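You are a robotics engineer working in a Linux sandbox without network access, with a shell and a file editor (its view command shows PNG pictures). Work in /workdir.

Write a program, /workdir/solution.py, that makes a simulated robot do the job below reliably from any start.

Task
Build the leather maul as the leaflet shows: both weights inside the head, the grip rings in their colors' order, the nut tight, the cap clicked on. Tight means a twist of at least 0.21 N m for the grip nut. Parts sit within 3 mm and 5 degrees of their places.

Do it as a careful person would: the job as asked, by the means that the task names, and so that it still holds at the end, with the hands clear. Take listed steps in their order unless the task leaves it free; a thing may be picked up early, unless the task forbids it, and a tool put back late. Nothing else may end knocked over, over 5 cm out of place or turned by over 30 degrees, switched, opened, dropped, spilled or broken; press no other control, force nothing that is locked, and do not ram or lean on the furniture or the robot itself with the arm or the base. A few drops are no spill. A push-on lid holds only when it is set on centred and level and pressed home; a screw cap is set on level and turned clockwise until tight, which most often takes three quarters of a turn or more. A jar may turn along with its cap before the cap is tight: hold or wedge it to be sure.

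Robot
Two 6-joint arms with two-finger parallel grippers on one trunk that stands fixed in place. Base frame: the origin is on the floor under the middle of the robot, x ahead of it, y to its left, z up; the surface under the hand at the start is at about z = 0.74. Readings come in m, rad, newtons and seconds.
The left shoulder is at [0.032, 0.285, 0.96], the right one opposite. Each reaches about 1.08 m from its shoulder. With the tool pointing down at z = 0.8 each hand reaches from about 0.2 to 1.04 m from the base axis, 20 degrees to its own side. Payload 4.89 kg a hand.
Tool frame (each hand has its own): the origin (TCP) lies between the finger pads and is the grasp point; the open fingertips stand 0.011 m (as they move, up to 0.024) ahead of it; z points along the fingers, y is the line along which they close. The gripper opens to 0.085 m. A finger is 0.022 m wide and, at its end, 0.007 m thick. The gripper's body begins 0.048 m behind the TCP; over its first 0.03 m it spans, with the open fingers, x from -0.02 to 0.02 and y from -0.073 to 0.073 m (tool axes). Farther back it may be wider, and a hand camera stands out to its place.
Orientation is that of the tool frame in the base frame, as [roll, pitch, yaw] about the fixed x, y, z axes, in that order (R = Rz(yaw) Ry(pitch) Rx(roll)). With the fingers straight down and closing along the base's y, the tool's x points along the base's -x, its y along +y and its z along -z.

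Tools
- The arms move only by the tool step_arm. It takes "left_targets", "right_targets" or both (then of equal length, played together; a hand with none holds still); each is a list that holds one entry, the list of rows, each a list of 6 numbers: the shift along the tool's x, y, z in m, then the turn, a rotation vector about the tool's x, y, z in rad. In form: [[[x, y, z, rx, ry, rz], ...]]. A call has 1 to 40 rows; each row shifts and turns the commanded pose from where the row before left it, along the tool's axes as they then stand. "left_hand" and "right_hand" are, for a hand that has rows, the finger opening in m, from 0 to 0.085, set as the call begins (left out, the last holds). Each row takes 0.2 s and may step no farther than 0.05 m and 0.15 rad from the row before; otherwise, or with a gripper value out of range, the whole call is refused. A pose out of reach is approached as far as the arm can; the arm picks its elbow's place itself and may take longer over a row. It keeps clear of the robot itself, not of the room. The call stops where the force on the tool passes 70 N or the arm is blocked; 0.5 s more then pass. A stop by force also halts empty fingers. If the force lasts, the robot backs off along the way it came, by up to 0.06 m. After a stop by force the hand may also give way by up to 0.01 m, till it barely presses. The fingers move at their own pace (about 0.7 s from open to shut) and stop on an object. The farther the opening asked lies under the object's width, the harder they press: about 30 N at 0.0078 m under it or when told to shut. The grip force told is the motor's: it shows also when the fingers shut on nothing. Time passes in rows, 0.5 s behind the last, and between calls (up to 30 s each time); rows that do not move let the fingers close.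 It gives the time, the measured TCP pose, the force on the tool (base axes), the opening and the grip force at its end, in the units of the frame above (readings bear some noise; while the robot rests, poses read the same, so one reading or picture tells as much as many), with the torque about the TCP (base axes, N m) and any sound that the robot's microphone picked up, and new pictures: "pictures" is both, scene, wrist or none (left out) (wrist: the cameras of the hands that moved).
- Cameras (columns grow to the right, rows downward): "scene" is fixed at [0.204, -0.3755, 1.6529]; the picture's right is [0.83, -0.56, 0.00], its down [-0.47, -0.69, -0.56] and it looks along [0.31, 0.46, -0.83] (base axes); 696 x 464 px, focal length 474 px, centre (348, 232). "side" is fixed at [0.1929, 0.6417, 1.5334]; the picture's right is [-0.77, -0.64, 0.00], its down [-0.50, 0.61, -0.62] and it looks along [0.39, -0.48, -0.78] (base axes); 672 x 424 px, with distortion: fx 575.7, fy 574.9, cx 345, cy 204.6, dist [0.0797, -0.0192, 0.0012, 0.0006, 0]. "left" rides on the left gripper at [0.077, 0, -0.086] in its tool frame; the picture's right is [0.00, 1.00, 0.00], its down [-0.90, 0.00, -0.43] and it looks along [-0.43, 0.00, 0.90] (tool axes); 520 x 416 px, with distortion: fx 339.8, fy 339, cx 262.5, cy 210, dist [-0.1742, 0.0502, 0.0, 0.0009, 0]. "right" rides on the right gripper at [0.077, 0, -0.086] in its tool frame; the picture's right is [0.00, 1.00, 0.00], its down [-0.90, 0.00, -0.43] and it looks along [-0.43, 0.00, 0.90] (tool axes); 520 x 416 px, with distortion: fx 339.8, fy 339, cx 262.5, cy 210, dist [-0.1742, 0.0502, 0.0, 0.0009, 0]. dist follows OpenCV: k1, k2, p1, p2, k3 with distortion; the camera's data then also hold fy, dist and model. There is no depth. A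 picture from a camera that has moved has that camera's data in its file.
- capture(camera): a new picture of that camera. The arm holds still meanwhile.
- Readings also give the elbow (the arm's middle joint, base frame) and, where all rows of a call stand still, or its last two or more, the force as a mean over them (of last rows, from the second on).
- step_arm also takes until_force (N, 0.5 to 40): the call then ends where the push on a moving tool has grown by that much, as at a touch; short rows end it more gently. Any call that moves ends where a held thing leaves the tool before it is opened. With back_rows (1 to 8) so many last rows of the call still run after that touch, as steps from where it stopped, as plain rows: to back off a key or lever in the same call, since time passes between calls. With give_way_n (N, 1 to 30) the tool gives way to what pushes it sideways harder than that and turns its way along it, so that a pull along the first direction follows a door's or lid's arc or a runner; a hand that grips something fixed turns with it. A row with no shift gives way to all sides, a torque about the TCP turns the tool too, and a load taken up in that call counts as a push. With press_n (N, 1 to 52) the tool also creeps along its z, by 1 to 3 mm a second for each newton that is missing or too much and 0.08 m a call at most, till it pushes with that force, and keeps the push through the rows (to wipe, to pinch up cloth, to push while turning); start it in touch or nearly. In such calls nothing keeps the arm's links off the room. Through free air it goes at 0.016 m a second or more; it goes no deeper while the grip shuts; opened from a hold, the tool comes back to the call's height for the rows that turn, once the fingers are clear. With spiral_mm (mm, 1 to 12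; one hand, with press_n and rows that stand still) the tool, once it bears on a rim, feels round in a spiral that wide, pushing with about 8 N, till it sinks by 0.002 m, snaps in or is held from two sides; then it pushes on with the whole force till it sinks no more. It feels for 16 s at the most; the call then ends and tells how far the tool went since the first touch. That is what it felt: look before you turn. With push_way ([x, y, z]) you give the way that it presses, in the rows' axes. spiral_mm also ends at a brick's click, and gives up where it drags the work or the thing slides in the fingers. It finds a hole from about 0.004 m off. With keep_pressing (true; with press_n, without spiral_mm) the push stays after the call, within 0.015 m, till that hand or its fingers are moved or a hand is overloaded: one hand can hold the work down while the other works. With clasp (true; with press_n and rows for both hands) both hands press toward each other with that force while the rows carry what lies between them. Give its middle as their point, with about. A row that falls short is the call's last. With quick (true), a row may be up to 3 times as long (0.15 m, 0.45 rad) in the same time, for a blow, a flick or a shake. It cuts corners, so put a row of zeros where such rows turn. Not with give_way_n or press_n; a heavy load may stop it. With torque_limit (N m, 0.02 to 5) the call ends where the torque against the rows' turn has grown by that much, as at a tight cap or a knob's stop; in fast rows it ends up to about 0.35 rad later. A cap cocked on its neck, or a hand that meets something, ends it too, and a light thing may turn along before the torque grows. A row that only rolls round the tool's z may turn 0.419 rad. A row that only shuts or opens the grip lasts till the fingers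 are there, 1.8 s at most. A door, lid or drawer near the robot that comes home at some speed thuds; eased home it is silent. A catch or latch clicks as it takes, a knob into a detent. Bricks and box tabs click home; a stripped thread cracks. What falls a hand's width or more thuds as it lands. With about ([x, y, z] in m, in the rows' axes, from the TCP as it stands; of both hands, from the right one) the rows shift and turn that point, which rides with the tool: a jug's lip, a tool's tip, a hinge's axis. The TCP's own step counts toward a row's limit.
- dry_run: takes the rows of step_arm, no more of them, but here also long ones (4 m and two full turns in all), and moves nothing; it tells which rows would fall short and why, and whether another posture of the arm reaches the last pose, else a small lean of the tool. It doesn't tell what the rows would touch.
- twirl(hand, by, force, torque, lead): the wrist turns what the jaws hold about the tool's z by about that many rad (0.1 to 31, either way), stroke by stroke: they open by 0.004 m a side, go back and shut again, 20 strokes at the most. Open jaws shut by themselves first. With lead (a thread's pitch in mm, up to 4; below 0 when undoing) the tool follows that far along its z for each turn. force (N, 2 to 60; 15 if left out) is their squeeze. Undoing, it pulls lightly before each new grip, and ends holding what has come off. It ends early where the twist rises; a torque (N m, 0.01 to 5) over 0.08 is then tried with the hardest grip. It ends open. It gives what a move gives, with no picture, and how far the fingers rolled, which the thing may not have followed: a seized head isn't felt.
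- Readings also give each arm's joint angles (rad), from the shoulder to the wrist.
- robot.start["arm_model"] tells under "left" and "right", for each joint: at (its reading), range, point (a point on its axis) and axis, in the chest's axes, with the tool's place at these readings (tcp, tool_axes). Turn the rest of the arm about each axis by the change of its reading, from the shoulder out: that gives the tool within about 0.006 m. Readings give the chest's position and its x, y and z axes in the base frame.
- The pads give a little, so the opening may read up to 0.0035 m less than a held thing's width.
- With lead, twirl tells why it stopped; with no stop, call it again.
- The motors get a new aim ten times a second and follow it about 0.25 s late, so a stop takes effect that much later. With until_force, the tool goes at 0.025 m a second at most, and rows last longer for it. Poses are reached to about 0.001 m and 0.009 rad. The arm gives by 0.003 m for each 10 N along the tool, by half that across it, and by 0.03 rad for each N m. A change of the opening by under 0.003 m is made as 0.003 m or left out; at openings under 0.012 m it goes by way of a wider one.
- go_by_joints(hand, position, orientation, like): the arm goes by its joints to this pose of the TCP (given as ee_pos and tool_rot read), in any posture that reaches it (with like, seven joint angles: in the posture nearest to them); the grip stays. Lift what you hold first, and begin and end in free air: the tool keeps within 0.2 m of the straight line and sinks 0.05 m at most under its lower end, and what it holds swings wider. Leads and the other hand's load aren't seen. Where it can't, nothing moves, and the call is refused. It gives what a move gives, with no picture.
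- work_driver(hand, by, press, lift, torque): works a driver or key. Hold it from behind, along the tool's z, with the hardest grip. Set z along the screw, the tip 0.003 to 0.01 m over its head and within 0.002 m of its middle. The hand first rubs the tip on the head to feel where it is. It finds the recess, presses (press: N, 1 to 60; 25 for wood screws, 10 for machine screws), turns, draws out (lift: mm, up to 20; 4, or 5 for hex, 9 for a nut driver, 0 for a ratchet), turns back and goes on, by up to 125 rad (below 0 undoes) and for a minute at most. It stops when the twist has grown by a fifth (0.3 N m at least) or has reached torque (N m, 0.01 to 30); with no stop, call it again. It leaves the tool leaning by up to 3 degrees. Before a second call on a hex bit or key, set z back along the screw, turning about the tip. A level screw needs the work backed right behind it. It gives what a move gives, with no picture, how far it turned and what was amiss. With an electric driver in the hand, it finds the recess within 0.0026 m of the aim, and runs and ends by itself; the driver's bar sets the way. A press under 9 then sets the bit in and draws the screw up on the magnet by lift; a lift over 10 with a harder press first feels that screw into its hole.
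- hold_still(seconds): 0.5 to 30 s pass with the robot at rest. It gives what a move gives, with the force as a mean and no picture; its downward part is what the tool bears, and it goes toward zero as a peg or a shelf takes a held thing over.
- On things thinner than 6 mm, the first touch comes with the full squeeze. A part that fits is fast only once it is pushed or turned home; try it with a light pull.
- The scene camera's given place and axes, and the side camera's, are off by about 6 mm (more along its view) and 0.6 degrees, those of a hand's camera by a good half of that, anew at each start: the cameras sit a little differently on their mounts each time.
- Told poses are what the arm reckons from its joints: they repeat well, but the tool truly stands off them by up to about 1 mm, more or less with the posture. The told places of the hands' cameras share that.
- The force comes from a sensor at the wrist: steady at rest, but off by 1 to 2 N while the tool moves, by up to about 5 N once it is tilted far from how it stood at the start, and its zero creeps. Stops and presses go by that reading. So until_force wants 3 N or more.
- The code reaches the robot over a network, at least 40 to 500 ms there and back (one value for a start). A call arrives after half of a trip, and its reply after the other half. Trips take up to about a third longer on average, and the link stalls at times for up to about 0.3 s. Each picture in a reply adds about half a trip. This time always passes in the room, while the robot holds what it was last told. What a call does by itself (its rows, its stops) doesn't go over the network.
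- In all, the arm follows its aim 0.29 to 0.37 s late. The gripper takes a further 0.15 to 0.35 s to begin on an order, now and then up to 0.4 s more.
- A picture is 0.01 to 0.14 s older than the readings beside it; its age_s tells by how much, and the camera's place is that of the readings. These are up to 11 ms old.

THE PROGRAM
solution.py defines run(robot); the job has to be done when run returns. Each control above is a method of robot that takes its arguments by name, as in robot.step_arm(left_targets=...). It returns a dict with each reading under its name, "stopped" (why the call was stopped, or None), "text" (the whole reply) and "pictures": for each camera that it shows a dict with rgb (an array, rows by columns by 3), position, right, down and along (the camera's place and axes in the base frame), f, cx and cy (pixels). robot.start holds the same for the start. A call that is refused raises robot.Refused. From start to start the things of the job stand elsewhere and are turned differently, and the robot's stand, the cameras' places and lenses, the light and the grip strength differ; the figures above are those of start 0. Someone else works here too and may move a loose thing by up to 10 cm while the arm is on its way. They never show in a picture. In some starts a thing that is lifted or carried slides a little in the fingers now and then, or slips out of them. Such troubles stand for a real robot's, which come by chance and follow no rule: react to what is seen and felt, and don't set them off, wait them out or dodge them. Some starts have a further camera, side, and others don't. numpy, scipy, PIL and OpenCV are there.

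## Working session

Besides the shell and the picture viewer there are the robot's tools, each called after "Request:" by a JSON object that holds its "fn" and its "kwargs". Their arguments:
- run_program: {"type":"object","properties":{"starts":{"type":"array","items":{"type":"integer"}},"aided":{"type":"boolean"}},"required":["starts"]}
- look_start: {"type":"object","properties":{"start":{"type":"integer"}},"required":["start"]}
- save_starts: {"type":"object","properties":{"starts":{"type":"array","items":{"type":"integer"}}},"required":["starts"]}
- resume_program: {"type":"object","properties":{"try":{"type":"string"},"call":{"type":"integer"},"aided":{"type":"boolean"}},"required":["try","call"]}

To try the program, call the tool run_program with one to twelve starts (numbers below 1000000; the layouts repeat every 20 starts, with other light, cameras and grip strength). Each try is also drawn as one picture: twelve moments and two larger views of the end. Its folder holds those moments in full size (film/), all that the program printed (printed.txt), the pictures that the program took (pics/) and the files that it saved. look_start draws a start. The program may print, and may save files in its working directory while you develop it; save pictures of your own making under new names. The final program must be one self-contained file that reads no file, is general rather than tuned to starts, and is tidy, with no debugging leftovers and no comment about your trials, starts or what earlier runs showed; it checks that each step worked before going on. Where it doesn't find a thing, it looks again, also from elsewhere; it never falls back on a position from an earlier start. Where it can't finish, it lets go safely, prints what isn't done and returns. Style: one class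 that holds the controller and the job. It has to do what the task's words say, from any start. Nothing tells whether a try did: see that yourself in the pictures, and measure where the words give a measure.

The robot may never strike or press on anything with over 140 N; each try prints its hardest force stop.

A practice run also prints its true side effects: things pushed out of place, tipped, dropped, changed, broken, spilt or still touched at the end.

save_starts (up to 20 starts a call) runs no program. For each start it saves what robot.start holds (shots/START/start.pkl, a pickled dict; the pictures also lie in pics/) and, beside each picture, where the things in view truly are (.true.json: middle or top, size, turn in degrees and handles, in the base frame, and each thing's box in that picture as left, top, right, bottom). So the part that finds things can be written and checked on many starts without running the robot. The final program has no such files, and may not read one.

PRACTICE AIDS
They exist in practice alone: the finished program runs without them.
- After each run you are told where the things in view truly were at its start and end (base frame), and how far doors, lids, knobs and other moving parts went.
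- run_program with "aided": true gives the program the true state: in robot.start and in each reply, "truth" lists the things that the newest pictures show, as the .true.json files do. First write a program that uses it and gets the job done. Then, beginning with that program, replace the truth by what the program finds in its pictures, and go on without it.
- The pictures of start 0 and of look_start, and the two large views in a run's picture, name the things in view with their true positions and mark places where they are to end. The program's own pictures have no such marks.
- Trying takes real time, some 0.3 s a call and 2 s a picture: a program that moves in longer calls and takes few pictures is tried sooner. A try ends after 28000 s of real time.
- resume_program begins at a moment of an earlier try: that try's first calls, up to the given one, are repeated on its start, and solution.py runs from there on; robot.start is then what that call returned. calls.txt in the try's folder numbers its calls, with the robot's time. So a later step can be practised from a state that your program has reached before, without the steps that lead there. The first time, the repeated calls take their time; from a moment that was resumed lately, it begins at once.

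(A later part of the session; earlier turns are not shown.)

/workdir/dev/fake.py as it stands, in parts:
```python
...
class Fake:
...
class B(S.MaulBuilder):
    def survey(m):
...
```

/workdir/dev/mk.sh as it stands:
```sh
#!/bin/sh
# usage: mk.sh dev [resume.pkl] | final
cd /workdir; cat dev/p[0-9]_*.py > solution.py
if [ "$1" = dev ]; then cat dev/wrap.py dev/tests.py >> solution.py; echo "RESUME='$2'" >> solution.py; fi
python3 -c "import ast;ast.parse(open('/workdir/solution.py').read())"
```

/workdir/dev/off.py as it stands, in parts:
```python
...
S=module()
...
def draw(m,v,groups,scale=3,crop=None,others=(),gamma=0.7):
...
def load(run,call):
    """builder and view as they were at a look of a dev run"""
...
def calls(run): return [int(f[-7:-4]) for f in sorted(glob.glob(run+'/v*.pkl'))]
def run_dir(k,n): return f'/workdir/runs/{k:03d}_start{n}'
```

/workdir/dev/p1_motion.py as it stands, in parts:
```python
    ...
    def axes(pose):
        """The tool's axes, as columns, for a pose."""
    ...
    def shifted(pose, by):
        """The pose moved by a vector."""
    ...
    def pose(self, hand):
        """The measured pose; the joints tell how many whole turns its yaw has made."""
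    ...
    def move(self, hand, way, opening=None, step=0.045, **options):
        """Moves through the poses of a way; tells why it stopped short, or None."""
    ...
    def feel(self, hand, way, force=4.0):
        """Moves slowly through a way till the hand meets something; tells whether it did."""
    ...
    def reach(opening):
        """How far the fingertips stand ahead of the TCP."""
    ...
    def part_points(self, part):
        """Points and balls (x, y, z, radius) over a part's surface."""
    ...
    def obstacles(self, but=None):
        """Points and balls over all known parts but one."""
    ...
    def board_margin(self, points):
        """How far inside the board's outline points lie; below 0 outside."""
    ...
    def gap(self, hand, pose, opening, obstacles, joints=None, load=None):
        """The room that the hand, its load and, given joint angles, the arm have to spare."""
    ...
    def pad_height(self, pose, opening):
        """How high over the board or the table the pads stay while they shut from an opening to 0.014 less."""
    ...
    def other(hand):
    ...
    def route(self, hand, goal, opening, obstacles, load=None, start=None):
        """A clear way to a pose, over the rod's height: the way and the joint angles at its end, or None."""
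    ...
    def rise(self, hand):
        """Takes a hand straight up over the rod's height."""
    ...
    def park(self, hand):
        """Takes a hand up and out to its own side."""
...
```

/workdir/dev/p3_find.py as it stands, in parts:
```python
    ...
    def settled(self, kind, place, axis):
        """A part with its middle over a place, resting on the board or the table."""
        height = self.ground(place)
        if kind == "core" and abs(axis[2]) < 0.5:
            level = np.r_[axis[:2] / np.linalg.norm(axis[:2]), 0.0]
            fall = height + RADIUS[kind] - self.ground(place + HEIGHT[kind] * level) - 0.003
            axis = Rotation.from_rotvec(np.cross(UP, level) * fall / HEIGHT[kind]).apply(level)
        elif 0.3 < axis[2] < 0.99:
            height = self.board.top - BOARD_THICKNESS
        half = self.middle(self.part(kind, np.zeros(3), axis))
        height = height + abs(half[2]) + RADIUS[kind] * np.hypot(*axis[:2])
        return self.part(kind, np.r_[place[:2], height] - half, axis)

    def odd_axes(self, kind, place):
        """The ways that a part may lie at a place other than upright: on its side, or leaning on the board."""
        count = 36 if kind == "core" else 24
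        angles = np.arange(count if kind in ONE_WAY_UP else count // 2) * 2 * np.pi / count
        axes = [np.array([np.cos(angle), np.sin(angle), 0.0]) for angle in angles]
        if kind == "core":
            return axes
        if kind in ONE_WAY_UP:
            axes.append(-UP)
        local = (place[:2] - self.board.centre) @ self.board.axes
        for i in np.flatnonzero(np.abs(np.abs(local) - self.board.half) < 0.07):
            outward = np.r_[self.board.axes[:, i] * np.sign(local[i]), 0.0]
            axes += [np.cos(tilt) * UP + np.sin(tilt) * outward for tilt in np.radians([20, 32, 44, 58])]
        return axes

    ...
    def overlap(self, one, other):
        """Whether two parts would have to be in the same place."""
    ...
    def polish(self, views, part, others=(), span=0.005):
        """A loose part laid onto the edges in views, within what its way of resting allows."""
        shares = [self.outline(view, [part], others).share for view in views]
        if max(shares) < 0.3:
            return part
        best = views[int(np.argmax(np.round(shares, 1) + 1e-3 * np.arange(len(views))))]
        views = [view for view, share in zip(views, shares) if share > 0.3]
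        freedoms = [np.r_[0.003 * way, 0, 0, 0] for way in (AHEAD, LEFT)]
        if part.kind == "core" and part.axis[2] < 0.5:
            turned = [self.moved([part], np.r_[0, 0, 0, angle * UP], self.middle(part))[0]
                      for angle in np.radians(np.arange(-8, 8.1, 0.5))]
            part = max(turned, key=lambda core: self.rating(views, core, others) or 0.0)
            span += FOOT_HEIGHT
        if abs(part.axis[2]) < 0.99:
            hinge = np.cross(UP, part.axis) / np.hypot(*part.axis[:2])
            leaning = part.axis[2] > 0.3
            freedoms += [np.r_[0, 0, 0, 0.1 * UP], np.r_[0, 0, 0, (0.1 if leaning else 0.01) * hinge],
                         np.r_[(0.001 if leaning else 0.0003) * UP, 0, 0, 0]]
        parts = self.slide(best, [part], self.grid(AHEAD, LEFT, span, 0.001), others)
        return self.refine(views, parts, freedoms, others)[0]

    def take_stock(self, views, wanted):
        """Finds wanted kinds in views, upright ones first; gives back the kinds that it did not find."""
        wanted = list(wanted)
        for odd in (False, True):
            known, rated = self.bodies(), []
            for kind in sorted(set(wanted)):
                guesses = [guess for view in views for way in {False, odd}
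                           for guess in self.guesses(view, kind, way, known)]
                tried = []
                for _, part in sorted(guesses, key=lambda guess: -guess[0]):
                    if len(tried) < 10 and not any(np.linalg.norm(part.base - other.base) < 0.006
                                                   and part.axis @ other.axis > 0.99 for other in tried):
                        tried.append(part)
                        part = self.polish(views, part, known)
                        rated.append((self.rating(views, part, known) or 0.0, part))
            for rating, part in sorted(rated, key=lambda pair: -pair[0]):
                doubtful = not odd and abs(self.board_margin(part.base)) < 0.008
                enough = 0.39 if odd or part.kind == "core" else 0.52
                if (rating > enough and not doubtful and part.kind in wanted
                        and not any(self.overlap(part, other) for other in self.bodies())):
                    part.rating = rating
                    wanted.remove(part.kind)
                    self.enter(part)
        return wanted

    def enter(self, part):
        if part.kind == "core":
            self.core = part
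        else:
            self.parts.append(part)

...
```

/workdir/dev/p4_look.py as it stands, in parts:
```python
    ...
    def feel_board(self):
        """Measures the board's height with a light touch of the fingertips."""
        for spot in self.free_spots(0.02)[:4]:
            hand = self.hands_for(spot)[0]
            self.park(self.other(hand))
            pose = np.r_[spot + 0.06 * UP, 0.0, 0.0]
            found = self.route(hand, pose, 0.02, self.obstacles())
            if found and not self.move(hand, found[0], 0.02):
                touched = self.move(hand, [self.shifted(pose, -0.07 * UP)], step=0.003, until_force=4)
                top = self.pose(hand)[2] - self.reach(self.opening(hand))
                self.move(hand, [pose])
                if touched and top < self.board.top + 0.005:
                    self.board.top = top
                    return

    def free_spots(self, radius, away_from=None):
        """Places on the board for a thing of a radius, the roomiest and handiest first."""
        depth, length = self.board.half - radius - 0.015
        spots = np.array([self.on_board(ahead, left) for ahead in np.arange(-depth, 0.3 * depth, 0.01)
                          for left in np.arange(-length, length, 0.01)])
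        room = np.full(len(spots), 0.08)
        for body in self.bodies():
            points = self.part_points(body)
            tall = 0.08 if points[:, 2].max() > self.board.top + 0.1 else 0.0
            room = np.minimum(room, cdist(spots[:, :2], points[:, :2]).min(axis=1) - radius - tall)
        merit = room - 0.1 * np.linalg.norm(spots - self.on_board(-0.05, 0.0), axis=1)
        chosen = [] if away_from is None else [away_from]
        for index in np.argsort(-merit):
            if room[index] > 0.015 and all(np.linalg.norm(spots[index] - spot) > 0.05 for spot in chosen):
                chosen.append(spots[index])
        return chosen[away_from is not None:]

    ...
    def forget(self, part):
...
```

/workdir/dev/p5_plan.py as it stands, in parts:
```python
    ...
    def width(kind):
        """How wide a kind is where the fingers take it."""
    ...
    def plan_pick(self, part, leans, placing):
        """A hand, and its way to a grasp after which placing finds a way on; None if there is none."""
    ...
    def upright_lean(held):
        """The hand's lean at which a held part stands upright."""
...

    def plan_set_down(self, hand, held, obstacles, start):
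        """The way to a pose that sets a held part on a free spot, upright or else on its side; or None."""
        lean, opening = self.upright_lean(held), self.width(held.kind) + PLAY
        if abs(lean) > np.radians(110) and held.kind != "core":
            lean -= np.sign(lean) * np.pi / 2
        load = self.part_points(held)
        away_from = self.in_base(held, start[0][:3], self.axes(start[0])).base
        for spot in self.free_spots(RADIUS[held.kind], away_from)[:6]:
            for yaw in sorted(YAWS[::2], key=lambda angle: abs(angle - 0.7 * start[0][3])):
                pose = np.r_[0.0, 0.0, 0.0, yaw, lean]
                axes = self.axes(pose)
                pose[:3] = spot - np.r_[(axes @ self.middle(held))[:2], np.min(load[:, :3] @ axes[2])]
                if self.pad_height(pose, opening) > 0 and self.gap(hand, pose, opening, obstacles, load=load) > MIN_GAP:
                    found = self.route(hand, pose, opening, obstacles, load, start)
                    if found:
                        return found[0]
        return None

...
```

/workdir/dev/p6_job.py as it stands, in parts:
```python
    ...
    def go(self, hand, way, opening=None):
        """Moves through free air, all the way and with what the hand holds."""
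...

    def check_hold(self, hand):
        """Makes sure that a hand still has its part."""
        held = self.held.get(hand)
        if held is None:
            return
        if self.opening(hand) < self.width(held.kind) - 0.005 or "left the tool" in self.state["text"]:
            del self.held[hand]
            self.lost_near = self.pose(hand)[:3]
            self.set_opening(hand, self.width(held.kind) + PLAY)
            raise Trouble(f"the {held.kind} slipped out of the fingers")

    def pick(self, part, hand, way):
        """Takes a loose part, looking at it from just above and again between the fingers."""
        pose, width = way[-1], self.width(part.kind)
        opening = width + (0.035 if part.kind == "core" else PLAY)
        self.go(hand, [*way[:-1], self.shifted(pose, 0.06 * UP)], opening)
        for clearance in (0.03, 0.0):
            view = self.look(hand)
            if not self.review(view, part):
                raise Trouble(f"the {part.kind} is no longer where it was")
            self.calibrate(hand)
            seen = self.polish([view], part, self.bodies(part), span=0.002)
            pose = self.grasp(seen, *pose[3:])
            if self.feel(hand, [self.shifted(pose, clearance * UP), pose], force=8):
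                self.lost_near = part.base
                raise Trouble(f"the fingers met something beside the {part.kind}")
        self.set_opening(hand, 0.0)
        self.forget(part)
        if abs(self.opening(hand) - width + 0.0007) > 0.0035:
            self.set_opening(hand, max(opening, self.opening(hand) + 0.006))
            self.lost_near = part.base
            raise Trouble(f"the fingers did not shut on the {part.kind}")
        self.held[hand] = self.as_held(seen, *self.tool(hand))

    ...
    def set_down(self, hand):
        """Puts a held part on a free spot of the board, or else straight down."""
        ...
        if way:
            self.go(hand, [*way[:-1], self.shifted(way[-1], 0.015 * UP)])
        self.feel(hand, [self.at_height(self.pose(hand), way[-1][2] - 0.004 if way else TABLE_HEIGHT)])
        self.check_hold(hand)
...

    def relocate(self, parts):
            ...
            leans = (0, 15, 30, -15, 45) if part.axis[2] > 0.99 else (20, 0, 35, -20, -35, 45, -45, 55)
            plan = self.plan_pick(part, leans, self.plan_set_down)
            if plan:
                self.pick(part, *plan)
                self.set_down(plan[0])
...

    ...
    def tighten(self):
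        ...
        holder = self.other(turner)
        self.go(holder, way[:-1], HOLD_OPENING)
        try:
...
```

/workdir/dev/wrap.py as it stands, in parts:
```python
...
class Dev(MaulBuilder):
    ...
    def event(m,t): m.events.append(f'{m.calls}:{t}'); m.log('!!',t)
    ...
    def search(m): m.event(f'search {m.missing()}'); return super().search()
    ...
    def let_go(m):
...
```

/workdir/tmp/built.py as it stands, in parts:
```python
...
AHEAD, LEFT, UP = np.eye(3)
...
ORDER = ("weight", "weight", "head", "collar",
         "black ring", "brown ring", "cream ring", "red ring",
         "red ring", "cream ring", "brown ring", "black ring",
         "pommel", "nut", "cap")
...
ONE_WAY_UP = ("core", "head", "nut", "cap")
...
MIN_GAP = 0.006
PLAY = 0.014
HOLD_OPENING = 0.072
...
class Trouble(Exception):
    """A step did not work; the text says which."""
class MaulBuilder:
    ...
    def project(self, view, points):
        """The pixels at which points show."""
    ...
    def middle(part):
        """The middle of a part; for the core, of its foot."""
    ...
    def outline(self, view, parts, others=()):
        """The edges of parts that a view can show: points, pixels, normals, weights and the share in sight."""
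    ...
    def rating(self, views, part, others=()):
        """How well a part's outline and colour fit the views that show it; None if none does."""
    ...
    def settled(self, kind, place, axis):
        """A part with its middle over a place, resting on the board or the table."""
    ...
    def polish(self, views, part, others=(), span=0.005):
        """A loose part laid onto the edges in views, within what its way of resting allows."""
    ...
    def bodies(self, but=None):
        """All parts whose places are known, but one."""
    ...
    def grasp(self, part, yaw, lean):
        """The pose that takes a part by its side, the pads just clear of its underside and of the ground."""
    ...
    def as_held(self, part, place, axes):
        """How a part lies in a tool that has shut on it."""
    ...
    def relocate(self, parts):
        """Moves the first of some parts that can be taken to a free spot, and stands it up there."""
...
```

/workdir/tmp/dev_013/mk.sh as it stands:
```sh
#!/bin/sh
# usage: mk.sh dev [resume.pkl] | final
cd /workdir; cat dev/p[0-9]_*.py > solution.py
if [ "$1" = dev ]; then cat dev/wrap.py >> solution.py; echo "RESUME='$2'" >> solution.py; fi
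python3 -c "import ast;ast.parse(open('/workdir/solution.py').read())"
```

```bash
cd /workdir && awk -F'[][ ]' '$2>=272 && $2<=292' runs/016_start76/log.txt | cut -c1-240; echo; awk -F'[][ ]' '$2>=229 && $2<=272' runs/016_start66/log.txt | cut -c1-200
```

```text
[272 683s]     r 8 {'until_force': 4.0} [ 0.5758 -0.0919  0.9808  0.0016 -0.007 ] F [0.0, 0.9, 1.0] op 0.0272 33.5 stopped in row 8 (right hand): the force on the tool changed by as much as was asked; the commanded pose now lies on the row'
[272 683s] lower met 0.2 aim 0.2035
[273 685s]     r 2  [ 0.5764 -0.0927  0.9806  0.0016 -0.007 ] F [0.0, -0.6, 0.1] op 0.042 0.1 
[274 686s]     r 2  [ 0.5761 -0.0927  1.0295 -0.0006 -0.014 ] F [0.0, 0.1, -0.3] op 0.042 0.1 
[275 687s]     r 1  [ 0.5857 -0.0915  1.0289  0.0036  0.007 ] F [-0.6, -0.3, -0.3] op 0.042 0.0 
[276 688s] maul True 0.63 moved [-0.1  0.3  0. ] err [ 1.  -0.7  0.2] tilt 0.0/0
[276 688s] seat nut 0.75 0.0 0.2035 err [ 1.  -0.7  0.2] tilt 0.0/0
[276 688s] ===== tighten
[277 690s]     r 4  [ 0.5757 -0.1919  1.0529  0.0035  0.262 ] F [-0.3, 0.5, -1.4] op 0.0853 0.0 
[278 692s] maul True 0.62 moved [0.3 0.1 0. ] err [ 1.3 -0.6  0.2] tilt 0.0/0
[278 692s] !! TEST hold cap
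[279 694s]     r 7  [ 0.499  -0.4702  1.0671  0.0006 -0.    ] F [0.2, 0.1, -0.1] op 0.0853 0.2 
[280 700s]     l 23  [ 0.6042 -0.0727  0.9444  1.8241  0.998 ] F [-1.0, -0.3, -5.8] op 0.0755 0.6 stopped in row 21 (left hand): the force on the tool passed its limit at 100 N (the readings are from after the stop); the commanded pose is n
[280 700s] !! TROUBLE the left hand was stopped on its way
[281 701s]     l 2  [ 0.6019 -0.0729  1.0658  1.8135  1.0492] F [0.4, -0.5, 1.6] op 0.0775 0.0 
[281 701s] ===== tighten
[282 705s]     l 16  [ 0.6264 -0.0518  1.0526 -0.0008  0.264 ] F [0.4, -0.2, -0.8] op 0.0853 0.1 
[283 706s] maul True 0.64 moved [-50.4  59.8   0. ] err [0.9 0.2 0.2] tilt 0.0/0
[284 713s]     l 12  [ 0.4999  0.4703  1.0661  0.0006 -0.004 ] F [0.0, -0.6, 0.0] op 0.0853 0.1 
[285 719s]     r 23  [ 0.5552 -0.1686  0.7943 -1.8299  1.014 ] F [2.7, -2.6, -0.7] op 0.0725 0.1 
[286 722s]     r 15 {'until_force': 6} [ 0.5732 -0.1011  0.7742 -1.8376  1.011 ] F [2.6, -2.8, -0.6] op 0.0725 0.0 
[287 725s]     r 2  [ 0.5731 -0.1012  0.7742 -1.8376  1.012 ] F [2.8, -3.0, -0.5] op 0.0555 34.0 
[288 726s]     l 2  [ 0.5001  0.4701  1.066   0.0006 -0.002 ] F [-0.3, 0.0, 0.3] op 0.0415 0.3 
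[289 731s]     l 13  [ 0.5763 -0.0909  1.032   0.0006 -0.002 ] F [0.3, 0.2, -0.1] op 0.0415 0.1 
[290 733s] maul True 0.51 moved [ 0.1 -0.2  0. ] err [ 0.9 -0.1  0.2] tilt 0.0/0
[290 733s] seat nut 0.76 -10.4 0.2031 err [ 0.9 -0.1 -0.2] tilt 0.0/0
[291 736s]     l 10 {'until_force': 6} [ 0.5757 -0.0919  0.9824 -0.0006  0.004 ] F [0.0, 0.0, 0.7] op 0.0415 0.1 
[292 780s] twirl {'hand': 'left', 'by': 12.566370614359172, 'force': 15, 'torque': 0.33, 'lead': 1.25} [ 0.5755 -0.0917  0.9802 -3.1377  0.014 ] [0.02, -0.01, -0.04] fingers rolled: 12.566 | strokes: 5

[229 550s]     l 2  [ 0.673   0.1181  1.0296 -0.0037  0.262 ] F [0.7, 0.2, -1.3] op 0.04 0.0 heard: thud
[229 550s] !! heard: thud
[230 552s]     l 2  [ 0.673   0.1181  1.0295 -0.0037  0.262 ] F [0.6, 0.2, -1.3] op 0.0 19.7 
[231 554s]     l 2  [ 0.673   0.1181  1.0296 -0.0037  0.262 ] F [0.7, 0.0, -1.1] op 0.0416 0.1 
[231 554s] !! TROUBLE the nut slipped out of the fingers
[231 554s] !! search ['nut']
[232 556s]     l 8  [ 0.6735  0.1179  1.0515 -0.8704  0.262 ] F [1.0, 0.5, -1.2] op 0.0851 0.0 
[234 561s]     l 15  [0.673  0.118  1.0519 0.8767 0.262 ] F [0.0, 0.2, 0.3] op 0.0851 0.1 
[235 562s] stock 2 views 5 s missing [] ['nut [0.682 0.105 0.766] [-0.36  0.93  0.  ] 0.48']
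[235 562s] ===== pick nut left [-69.  35.] [0.6822 0.1051 0.7657] [-0.3613  0.9324  0.001 ]
[236 574s]     l 22  [ 0.6805  0.1113  0.8389 -1.2008  0.612 ] F [2.0, 1.1, -2.8] op 0.0422 0.1 
[237 574s] review nut 0.4498356664945108 err [ 0.4 -0.3 -0.4] tilt 91.0/90
[238 578s]     l 13 {'until_force': 8} [ 0.6799  0.1108  0.7789 -1.1705  0.616 ] F [1.6, 0.7, -2.4] op 0.0419 0.0 
[239 579s] review nut 0.4622041786773814 err [ 0.7 -0.5 -0.9] tilt 92.2/90
[240 580s]     l 1 {'until_force': 8} [ 0.6804  0.1113  0.7784 -1.1775  0.609 ] F [1.6, 1.0, -2.3] op 0.0422 0.0 
[241 582s]     l 2  [ 0.6808  0.1104  0.7788 -1.1775  0.608 ] F [1.5, 1.1, -2.8] op 0.0275 23.9 
[241 582s] !! set down nut
[242 586s]     l 18  [ 0.6124 -0.0681  0.7944 -1.8328  0.66  ] F [1.7, 0.7, -2.2] op 0.0275 24.2 
[243 588s]     l 4 {'until_force': 4.0} [ 0.613  -0.0687  0.7788 -1.8316  0.66  ] F [1.7, 0.3, -1.4] op 0.0275 23.5 stopped in row 4 (left hand): the force on the tool changed by as much as was asked;
[244 590s]     l 2  [ 0.6129 -0.0687  0.7788 -1.8316  0.66  ] F [1.5, 0.4, -2.0] op 0.0416 0.1 
[245 591s]     l 6  [ 0.6132 -0.0673  1.0292 -1.8348  0.656 ] F [1.9, 0.5, -2.6] op 0.0416 0.1 
[246 595s]     l 15  [0.499  0.4697 1.0715 0.0036 0.007 ] F [0.5, -0.1, -0.6] op 0.0416 0.1 
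[246 595s] ===== pick nut right [75. 35.] [ 0.6115 -0.0743  0.7658] [0.2578 0.9662 0.    ]
[247 602s]     r 17  [ 0.6172 -0.0508  0.8384  1.3078  0.616 ] F [0.8, -0.7, -0.1] op 0.0419 0.1 
[248 603s] !! gone ['nut']
[248 603s] review nut 0.22168232659774526 err [ 8.5 -3.  -0.2] tilt 90.0/90
[248 603s] !! TROUBLE the nut is no longer where it was
[249 605s]     r 5  [ 0.6176 -0.0516  1.0287  1.3085  0.611 ] F [1.2, -0.7, -0.3] op 0.0419 0.0 
[249 605s] !! search ['nut']
[250 609s]     r 18  [ 0.6114 -0.0735  1.0511 -0.8697  0.262 ] F [-0.4, 0.3, 1.4] op 0.0851 0.1 
[252 614s]     r 15  [ 0.612  -0.0752  1.0522  0.8672  0.258 ] F [0.1, -0.3, 0.8] op 0.0851 0.1 
[253 615s] stock 2 views 6 s missing [] ['nut [ 0.603 -0.072  0.766] [ 0.26  0.96 -0.  ] 0.54']
[253 615s] ===== pick nut right [-105.   20.] [ 0.603  -0.0715  0.7658] [ 0.2627  0.9649 -0.0024]
[254 628s]     r 26  [ 0.605  -0.0621  0.8406 -1.8344  0.351 ] F [-0.7, 1.2, 2.4] op 0.0419 0.1 
[255 629s] review nut 0.504523406171987 err [-0.1 -0.2 -0.3] tilt 90.1/90
[256 632s]     r 12 {'until_force': 8} [ 0.6053 -0.0618  0.7804 -1.8428  0.344 ] F [-0.2, 0.3, 1.8] op 0.0419 0.2 
[257 633s] review nut 0.4688732443027187 err [-0.3 -0.4 -0.4] tilt 90.1/90
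[258 634s]     r 1 {'until_force': 8} [ 0.6056 -0.0626  0.7795 -1.8434  0.349 ] F [0.3, 0.5, 2.0] op 0.0419 0.1 
[259 636s]     r 2  [ 0.6056 -0.0627  0.7799 -1.8434  0.349 ] F [-0.4, 0.4, 1.2] op 0.0272 23.8 
[259 636s] !! set down nut
[260 638s]     r 8 {'until_force': 4.0} [ 0.6057 -0.0627  0.7798 -1.8434  0.349 ] F [-0.1, 0.5, 1.8] op 0.0272 23.6 stopped in row 2 (right hand): the force on the tool changed by as much as was asked
[261 639s]     r 2  [ 0.6057 -0.0627  0.7798 -1.8434  0.349 ] F [-0.1, 0.2, 1.2] op 0.0422 0.1 
[262 641s]     r 6  [ 0.6044 -0.0634  1.0281 -1.8448  0.354 ] F [-0.3, 0.3, 1.4] op 0.0419 0.0 
[262 641s] ===== pick nut right [-106.   35.] [ 0.6031 -0.0717  0.7658] [0.2692 0.9631 0.    ]
[263 646s]     r 8  [ 0.6045 -0.065   0.8397 -1.8435  0.606 ] F [0.1, 0.6, 2.8] op 0.0419 0.2 
[264 646s] review nut 0.5054625457011102 err [ 0.6 -0.8 -0.3] tilt 90.6/90
[265 650s]     r 13 {'until_force': 8} [ 0.6054 -0.0653  0.7787 -1.8507  0.614 ] F [0.0, 0.2, 3.4] op 0.0419 0.0 
[266 651s] review nut 0.3655251612317709 err [-0.3 -0.9 -0.2] tilt 91.2/90
[267 652s]     r 1 {'until_force': 8} [ 0.6045 -0.0659  0.7788 -1.8439  0.614 ] F [-0.3, 0.6, 2.6] op 0.0419 0.0 
[268 654s]     r 2  [ 0.6045 -0.0659  0.7788 -1.8439  0.614 ] F [-0.3, 0.7, 2.6] op 0.0269 23.8 
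[268 654s] !! set down nut
[269 658s]     r 17  [ 0.6435 -0.1085  0.7946 -1.3045  0.637 ] F [-0.1, 0.1, 2.1] op 0.0269 24.0 
[270 660s]     r 4 {'until_force': 4.0} [ 0.6439 -0.1079  0.7788 -1.3038  0.637 ] F [0.2, 0.0, 2.9] op 0.0269 24.0 stopped in row 4 (right hand): the force on the tool changed by as much as was asked;
[271 661s]     r 2  [ 0.6438 -0.1079  0.7788 -1.3038  0.637 ] F [-0.1, 0.2, 2.1] op 0.0419 0.2 
[272 663s]     r 6  [ 0.6441 -0.1081  1.0288 -1.3054  0.635 ] F [0.7, 0.2, 2.2] op 0.0419 0.1 
[272 663s] ===== pick nut right [-75.  35.] [ 0.6455 -0.1139  0.7658] [-0.2638  0.9646  0.    ]
```

```bash
cd /workdir && cat > tmp/g.py <<'E'
import sys; sys.path.insert(0,'/workdir/dev')
from off import *
ims=[]
for n,c,k in ((77,27,'red ring'),(79,100,'black ring')):
    m,v=load(run_dir(16,n),c)
    for p in m.parts:
        if p.kind==k:
            o=m.bodies(p); s=m.polish([v],p,o); print(n,p.base,m.outline(v,[p],o).share,m.rating([v],s,o),m.project(v,p.base))
    ims.append(draw(m,v,[[p] for p in m.parts if p.kind==k],scale=2,gamma=0.7))
cv2.imwrite('tmp/a.png',cv2.resize(np.hstack(ims),None,fx=0.7,fy=0.7,interpolation=cv2.INTER_AREA))
E
OMP_NUM_THREADS=1 python3 tmp/g.py
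```

```text
77 [ 0.66 -0.4   0.75] 0.0 None [-1648.54  2118.98]
77 [0.5  0.11 0.75] 1.0 0.005837519905491316 [173.62 189.68]
79 [0.88 0.02 0.75] 1.0 0.01823296502455486 [384.18 193.03]
```

View /workdir/tmp/a.png

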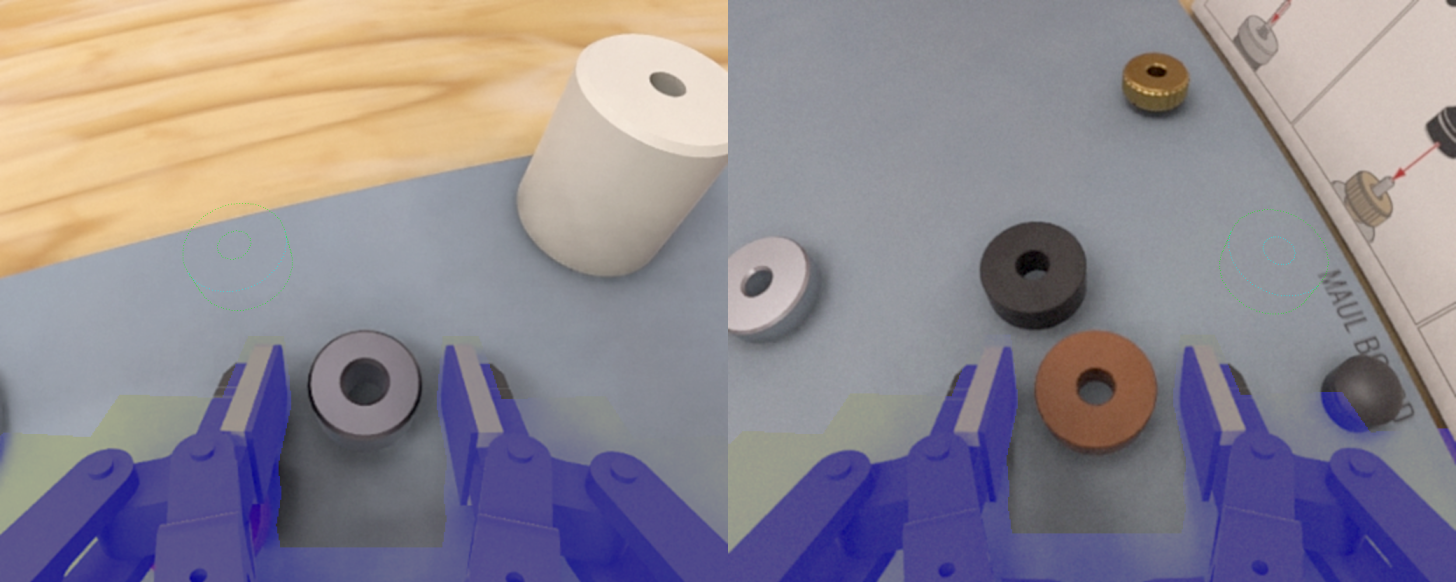

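```bash
cd /workdir && python3 - <<'E'
p='dev/p5_plan.py'; s=open(p).read()
old=s[s.index('    def plan_set_down'):s.index('        load = self.part_points(held)\n        away_from')]
new='''    def plan_set_down(self, hand, held, obstacles, start):
        """The way to a pose that sets a held part on a free spot, upright or else on its side; or None."""
        way, lean = self.plan_stand_up(hand, held, obstacles, start), self.upright_lean(held)
        if way or held.kind == "core" or abs(lean) < np.pi / 4:
            return way
        return self.plan_spot(hand, held, obstacles, start, lean - np.sign(lean) * np.pi / 2)

    def plan_stand_up(self, hand, held, obstacles, start):
        """The way to a pose that stands a held part upright on a free spot, or None."""
        lean = self.upright_lean(held)
        return self.plan_spot(hand, held, obstacles, start, lean) if abs(lean) < np.radians(100) else None

    def plan_spot(self, hand, held, obstacles, start, lean):
        """The way to a pose, at this lean, that rests a held part on a free spot; or None."""
        opening = self.width(held.kind) + PLAY
'''
s=s.replace(old,new)
s=s.replace('''        opening = self.width(held.kind) + PLAY
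        load = self.part_points(held)
''','''        opening, load = self.width(held.kind) + PLAY, self.part_points(held)
''')
open(p,'w').write(s)
p='dev/p6_job.py'; s=open(p).read()
s=s.replace('''    def check_hold(self, hand):''','''    def descend(self, hand, way, opening=None):
        """Moves through a way whose last leg goes down among the things, and feels along that leg."""
        self.go(hand, way[:-1], opening)
        met = self.feel(hand, way[-1:], force=8)
        self.check_hold(hand)
        if met:
            raise Trouble(f"the {hand} hand met something on its way down")

    def check_hold(self, hand):''')
s=s.replace("self.go(hand, [*way[:-1], self.shifted(pose, 0.06 * UP)], opening)","self.descend(hand, [*way[:-1], self.shifted(pose, 0.06 * UP)], opening)")
s=s.replace("self.go(hand, [*way[:-1], self.shifted(way[-1], 0.015 * UP)])","self.descend(hand, [*way[:-1], self.shifted(way[-1], 0.015 * UP)])")
s=s.replace("self.go(holder, way[:-1], HOLD_OPENING)","self.descend(holder, way[:-1], HOLD_OPENING)")
s=s.replace('''            plan = self.plan_pick(part, leans, self.plan_set_down)
            if plan:
''','''            plan = self.plan_pick(part, leans, self.plan_stand_up) or self.plan_pick(part, leans, self.plan_set_down)
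            if plan:
''')
open(p,'w').write(s)
p='dev/p4_look.py'; s=open(p).read()
old=s[s.index('            pose = np.r_[spot + 0.06 * UP'):s.index('    def free_spots')]
new='''            found = self.route(hand, np.r_[spot + 0.03 * UP, 0.0, 0.0], 0.02, self.obstacles())
            if found and not self.move(hand, found[0][:-1], 0.02):
                touched = self.move(hand, [np.r_[spot - 0.01 * UP, 0.0, 0.0]], step=0.003, until_force=4)
                top = self.pose(hand)[2] - self.reach(self.opening(hand))
                self.rise(hand)
                if touched and top < self.board.top + 0.005:
                    self.board.top = top
                    return

'''
print(old)
E
grep -n "feel_board" -A16 dev/p4_look.py | head -5
```

```text
            pose = np.r_[spot + 0.06 * UP, 0.0, 0.0]
            found = self.route(hand, pose, 0.02, self.obstacles())
            if found and not self.move(hand, found[0], 0.02):
                touched = self.move(hand, [self.shifted(pose, -0.07 * UP)], step=0.003, until_force=4)
                top = self.pose(hand)[2] - self.reach(self.opening(hand))
                self.move(hand, [pose])
                if touched and top < self.board.top + 0.005:
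                    self.board.top = top
                    return


53:        self.feel_board()
54-        self.map_out(views)
55-
56-    def map_out(self, views):
57-        """Works out the cameras' mounts, the board's outline and the parts' places anew from views."""
```

```bash
cd /workdir && python3 - <<'E'
p='dev/p4_look.py'; s=open(p).read()
s=s.replace('''            if found and not self.move(hand, found[0], 0.02):
                touched = self.move(hand, [self.shifted(pose, -0.07 * UP)], step=0.003, until_force=4)
                top = self.pose(hand)[2] - self.reach(self.opening(hand))
                self.move(hand, [pose])
''','''            if found and not self.move(hand, found[0][:-1], 0.02):
                touched = (not self.feel(hand, [pose], force=8)
                           and self.move(hand, [self.shifted(pose, -0.07 * UP)], step=0.003, until_force=4))
                top = self.pose(hand)[2] - self.reach(self.opening(hand))
                self.rise(hand)
''')
open(p,'w').write(s)
E
cat > tmp/lie.py <<'E'
import sys; sys.path.insert(0,'/workdir/dev')
from fake import *
class C(B):
    def shuffle(m):
        m.built=S.ORDER.index(K); m.tight=K=='cap'
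        for k in S.ORDER[:m.built]: m.forget(next(p for p in m.parts if p.kind==k))
        p=next(p for p in m.parts if p.kind==K); a=m.rng.uniform(0,6.28); m.forget(p)
        ax=-S.UP if FLIP else np.r_[np.cos(a),np.sin(a),0]
        m.parts.insert(0,m.settled(K,m.middle(p),ax)); m.stop=m.built+1
        for q in [q for q in m.parts[1:] if q.kind==K]: m.forget(q)
    def take_step(m):
        if m.built>=m.stop: raise S.Trouble('stop') if False else KeyboardInterrupt
        return super().take_step()
    def build(m):
        try: super().build()
        except KeyboardInterrupt: pass
for K in sys.argv[1].split(','):
    for FLIP,n in ((0,6),(0,1),(0,19),(1,6)):
        if FLIP and K not in S.ONE_WAY_UP: continue
        print(K,FLIP,end=' '); go(n,C,seed=3)
E
(OMP_NUM_THREADS=1 timeout 560 python3 tmp/lie.py nut,pommel,head 2>&1 | cut -c1-220 > tmp/o1.txt &  OMP_NUM_THREADS=1 timeout 560 python3 tmp/lie.py "cap,red ring,collar" 2>&1 | cut -c1-220 > tmp/o0.txt; wait); cat tmp/o0.txt tmp/o1.txt
```

```text
cap 0 6 15 sim 91 cpu 4 capR35 DOWN capR0
cap 0 1 15 sim 136 cpu 10 capR20 DOWN capR35 DOWN capR0
cap 0 19 15 sim 98 cpu 5 capL35 DOWN capL0
cap 1 Not finished: search cap. Still to do: cap.
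6 14 sim 28 cpu 45 LETGO no hand can take the cap LETGO search cap LETGO search cap LETGO search cap LETGO search cap LETGO search cap LETGO search cap
red ring 0 6 8 sim 89 cpu 6 redR35 DOWN redR0
red ring 0 1 8 sim 93 cpu 7 redR35 DOWN redL0
red ring 0 19 8 sim 92 cpu 5 redR35 DOWN redL0
collar 0 6 4 sim 102 cpu 8 colL35 DOWN colL53
collar 0 1 4 sim 100 cpu 6 colL35 DOWN colL53
collar 0 19 4 sim 98 cpu 5 colR35 DOWN colL53
nut 0 6 14 sim 104 cpu 9 nutL-20 DOWN nutR0
nut 0 1 14 sim 93 cpu 6 nutL35 DOWN nutR0
nut 0 19 14 sim 93 cpu 5 nutL35 DOWN nutL0
nut 1 6 14 sim 130 cpu 43 nutL35 DOWN nutR35 DOWN nutR0
pommel 0 6 13 sim 98 cpu 5 pomL35 DOWN pomR0
pommel 0 1 13 sim 96 cpu 9 pomL-35 DOWN pomR0
pommel 0 19 13 sim 94 cpu 6 pomL35 DOWN pomL0
head 0 6 3 sim 102 cpu 8 heaL35 DOWN heaL53
head 0 1 3 sim 101 cpu 9 heaL35 DOWN heaL53
head 0 19 3 sim 103 cpu 6 heaL35 DOWN heaL53
head 1 6 3 sim 137 cpu 62 heaL35 DOWN heaL35 DOWN heaL53
```

```bash
cd /workdir && cat > tmp/lie2.py <<'E'
import sys; sys.path.insert(0,'/workdir/dev')
from fake import *
r=Fake(6); m=B(r); r.m=m; m.rng=np.random.default_rng(0); m.survey(); m.built=14
p=next(p for p in m.parts if p.kind=='cap'); p=m.settled('cap',m.middle(p),-S.UP); m.parts=[p]; h='right'; m.park('left')
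for L in (-45,-35,-20,0,20,35,45,55):
    pose=m.grasp(p,0,np.radians(L)); op=0.036; held=m.as_held(p,pose[:3],m.axes(pose)); ul=m.upright_lean(held); sl=ul-np.sign(ul)*np.pi/2
    q=np.r_[0,0,0,0,sl]; A=m.axes(q); load=m.part_points(held); q[:3]=np.r_[0.65,-0.2,0.752]-np.r_[(A@m.middle(held))[:2],np.min(load[:,:3]@A[2])]
    print(L,'pick gap',round(m.gap(h,pose,op,m.obstacles(p)),4),'mid',1000*m.middle(held),'side lean',np.degrees(sl).round(),'pad',round(m.pad_height(q,op),4),'gap',round(m.gap(h,q,op,m.obstacles(p),load=load),4))
E
OMP_NUM_THREADS=1 python3 tmp/lie2.py
```

```text
-45 pick gap 0.0211 mid [ 4.9  0.  20.9] side lean 45.0 pad -0.0025 gap 0.0221
-35 pick gap 0.0301 mid [ 3.65  0.   21.21] side lean 55.0 pad -0.0027 gap -0.0093
-20 pick gap 0.0347 mid [ 1.63  0.   20.49] side lean 70.0 pad -0.0022 gap -0.0682
0 pick gap 0.0376 mid [ 0.   0.  17.5] side lean 90.0 pad -0.0001 gap -0.1232
20 pick gap 0.0347 mid [-1.63  0.   20.49] side lean -70.0 pad -0.0022 gap -0.0447
35 pick gap 0.0301 mid [-3.65  0.   21.21] side lean -55.0 pad -0.0027 gap -0.0062
45 pick gap -0.0103 mid [-4.9  0.  20.9] side lean -45.0 pad -0.0025 gap 0.0221
55 pick gap -0.0562 mid [-5.82  0.   20.07] side lean -35.0 pad -0.0023 gap 0.0263
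```

```bash
cd /workdir && python3 - <<'E'
p='dev/p5_plan.py'; s=open(p).read()
s=s.replace('''                if self.pad_height(pose, opening) > 0 and self.gap(hand, pose, opening, obstacles, load=load) > MIN_GAP:
''','''                room = self.gap(hand, pose, opening, obstacles, load=load)
                if room > MIN_GAP and self.pad_height(pose, opening) > -0.003:
''')
open(p,'w').write(s)
E
cat > tmp/fl.py <<'E'
import sys; sys.path.insert(0,'/workdir/dev')
from off import *
for run in sorted(glob.glob('/workdir/runs/016_*'))+sorted(glob.glob('/workdir/runs/015_*')):
    cs=calls(run); nv=8 if '016' in run else 6; m,_=load(run,cs[nv]); vs=[load(run,c)[1] for c in cs[:nv]]; out=[]
    for p in m.parts:
        if p.kind in ('nut','head','cap') and p.axis[2]>.99:
            o=m.bodies(p); q=m.settled(p.kind,m.middle(p),-S.UP); 
            a=m.rating(vs,m.polish(vs,p,o),o); b=m.rating(vs,m.polish(vs,q,o),o)
            d=min((m.rating([v],m.polish([v],p,o),o) or 1)-(m.rating([v],m.polish([v],q,o),o) or 0) for v in vs)
            out.append(f'{p.kind} {a:.2f} {b:.2f} worst1 {d:.2f}')
    print(run[-8:],' | '.join(sorted(out)),flush=True)
E
OMP_NUM_THREADS=1 timeout 560 python3 tmp/fl.py
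```

```text
_start60 cap 0.86 0.71 worst1 0.07 | head 0.77 0.41 worst1 0.28 | nut 0.75 0.58 worst1 0.15
_start61 cap 0.86 0.52 worst1 0.06 | head 0.79 0.36 worst1 0.29 | nut 0.78 0.61 worst1 0.15
_start63 cap 0.86 0.70 worst1 0.09 | head 0.78 0.37 worst1 0.30 | nut 0.72 0.60 worst1 0.15
_start66 cap 0.84 0.56 worst1 0.05 | head 0.75 0.39 worst1 0.30 | nut 0.75 0.57 worst1 0.15
_start67 cap 0.85 0.62 worst1 0.05 | head 0.74 0.45 worst1 0.23 | nut 0.77 0.58 worst1 0.15
_start70 cap 0.84 0.56 worst1 0.05 | head 0.75 0.35 worst1 0.28 | nut 0.74 0.58 worst1 0.14
_start76 cap 0.84 0.72 worst1 0.06 | head 0.75 0.46 worst1 0.24 | nut 0.72 0.54 worst1 0.16
_start77 cap 0.86 0.31 worst1 0.05 | head 0.75 0.35 worst1 0.30 | nut 0.77 0.60 worst1 0.15
_start78 cap 0.83 0.70 worst1 0.06 | head 0.77 0.43 worst1 0.28 | nut 0.74 0.60 worst1 0.12
_start79 cap 0.81 0.52 worst1 0.07 | head 0.74 0.41 worst1 0.27 | nut 0.74 0.60 worst1 0.12
_start40 cap 0.85 0.75 worst1 0.06 | head 0.77 0.47 worst1 0.27 | nut 0.73 0.58 worst1 0.12
_start41 cap 0.83 0.44 worst1 0.07 | head 0.75 0.47 worst1 0.24 | nut 0.79 0.61 worst1 0.16
_start44 cap 0.84 0.58 worst1 0.09 | head 0.78 0.38 worst1 0.31 | nut 0.73 0.60 worst1 0.13
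_start45 cap 0.86 0.36 worst1 0.05 | head 0.77 0.46 worst1 0.29 | nut 0.76 0.60 worst1 0.16
_start46 cap 0.85 0.50 worst1 0.04 | head 0.76 0.43 worst1 0.30 | nut 0.74 0.59 worst1 0.10
_start47 cap 0.83 0.57 worst1 0.05 | head 0.77 0.49 worst1 0.27 | nut 0.80 0.61 worst1 0.17
_start49 cap 0.85 0.75 worst1 0.07 | head 0.76 0.47 worst1 0.28 | nut 0.73 0.58 worst1 0.12
_start54 cap 0.82 0.48 worst1 0.04 | head 0.77 0.43 worst1 0.31 | nut 0.72 0.49 worst1 0.15
_start56 cap 0.87 0.74 worst1 0.09 | head 0.77 0.46 worst1 0.27 | nut 0.72 0.52 worst1 0.15
_start57 cap 0.86 0.38 worst1 0.06 | head 0.74 0.43 worst1 0.31 | nut 0.76 0.62 worst1 0.14
_start58 cap 0.85 0.73 worst1 0.07 | head 0.78 0.47 worst1 0.26 | nut 0.67 0.59 worst1 0.02
_start59 head 0.78 0.43 worst1 0.33 | nut 0.74 0.61 worst1 0.14
```

```bash
cd /workdir && python3 - <<'E'
p='dev/p3_find.py'; s=open(p).read()
old=s[s.index('    def take_stock'):s.index('    def enter')]
new='''    def candidates(self, views, kind, odd):
        """Where views may show a kind apart from the known parts, either way up: (rating, part) each."""
        known, tried = self.bodies(), []
        guesses = [guess for view in views for way in {False, odd} for guess in self.guesses(view, kind, way, known)]
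        for _, part in sorted(guesses, key=lambda guess: -guess[0]):
            if len(tried) < 10 and not any(np.linalg.norm(part.base - other.base) < 0.006
                                           and part.axis @ other.axis > 0.99 for other in tried):
                tried.append(part)
        if kind in ONE_WAY_UP and kind != "core":
            tried += [self.settled(kind, self.middle(part), -part.axis) for part in tried]
        parts = [self.polish(views, part, known) for part in tried]
        return [(self.rating(views, part, known) or 0.0, part) for part in parts]

    def take_stock(self, views, wanted):
        """Finds wanted kinds in views, upright ones first; gives back the kinds that it did not find."""
        wanted = list(wanted)
        for odd in (False, True):
            rated = [pair for kind in sorted(set(wanted)) for pair in self.candidates(views, kind, odd)]
            for rating, part in sorted(rated, key=lambda pair: -pair[0]):
                doubtful = not odd and abs(self.board_margin(part.base)) < 0.008
                enough = 0.39 if odd or part.kind == "core" else 0.52
                if (rating > enough and not doubtful and part.kind in wanted
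                        and not any(self.overlap(part, other) for other in self.bodies())):
                    part.rating = rating
                    wanted.remove(part.kind)
                    self.enter(part)
        return wanted

'''
s=s.replace(old,new)
s=s.replace("        elif 0.3 < axis[2] < 0.99:","        elif 0.3 < abs(axis[2]) < 0.99:").replace("leaning = part.axis[2] > 0.3","leaning = abs(part.axis[2]) > 0.3")
s=s.replace('''        if kind in ONE_WAY_UP:
            axes.append(-UP)
''','')
open(p,'w').write(s)
p='dev/wrap.py'; s=open(p).read()
s=s.replace('''    def take_step(m):
''','''    def flip(m,k):
        m.event('FLIP '+k); p=next(p for p in m.parts if p.kind==k); m.forget(p); m.enter(m.settled(k,m.middle(p),-UP))
        for _ in range(4):
            if m.parts[-1].axis[2]>0.99: break
            m.relocate([m.parts[-1]])
        p=m.parts[-1]; m.forget(p); m.lost_near=p.base; m.search()
        p=next(p for p in m.parts if p.kind==k); m.event(f'found {p.axis.round(2)} {p.rating:.2f}')
        for _ in range(4):
            p=next(p for p in m.parts if p.kind==k)
            if p.axis[2]>0.99: break
            try: m.relocate([p])
            except Trouble: m.let_go(); m.search()
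    def take_step(m):
        for w,k in list(m.todo):
            if w=='flip': m.todo.remove((w,k)); m.flip(k)
''')
open(p,'w').write(s)
E
cat > dev/tests.py <<'E'
STOP={0:0,1:0,3:0,13:0}
TESTS={0:[('flip','nut'),('flip','cap'),('flip','head')],1:[('flip','cap'),('flip','nut')],3:[('flip','nut'),('flip','cap')],13:[('flip','head'),('flip','cap'),('flip','nut')]}
E
sh dev/mk.sh dev; OMP_NUM_THREADS=1 timeout 300 python3 tmp/lie.py cap | cut -c1-200
```

```text
cap 0 6 15 sim 91 cpu 4 capR35 DOWN capR0
cap 0 1 15 sim 136 cpu 7 capR20 DOWN capR35 DOWN capR0
cap 0 19 15 sim 98 cpu 3 capL35 DOWN capL0
cap 1 6 15 sim 137 cpu 22 capR-35 DOWN capR35 DOWN capR0
```

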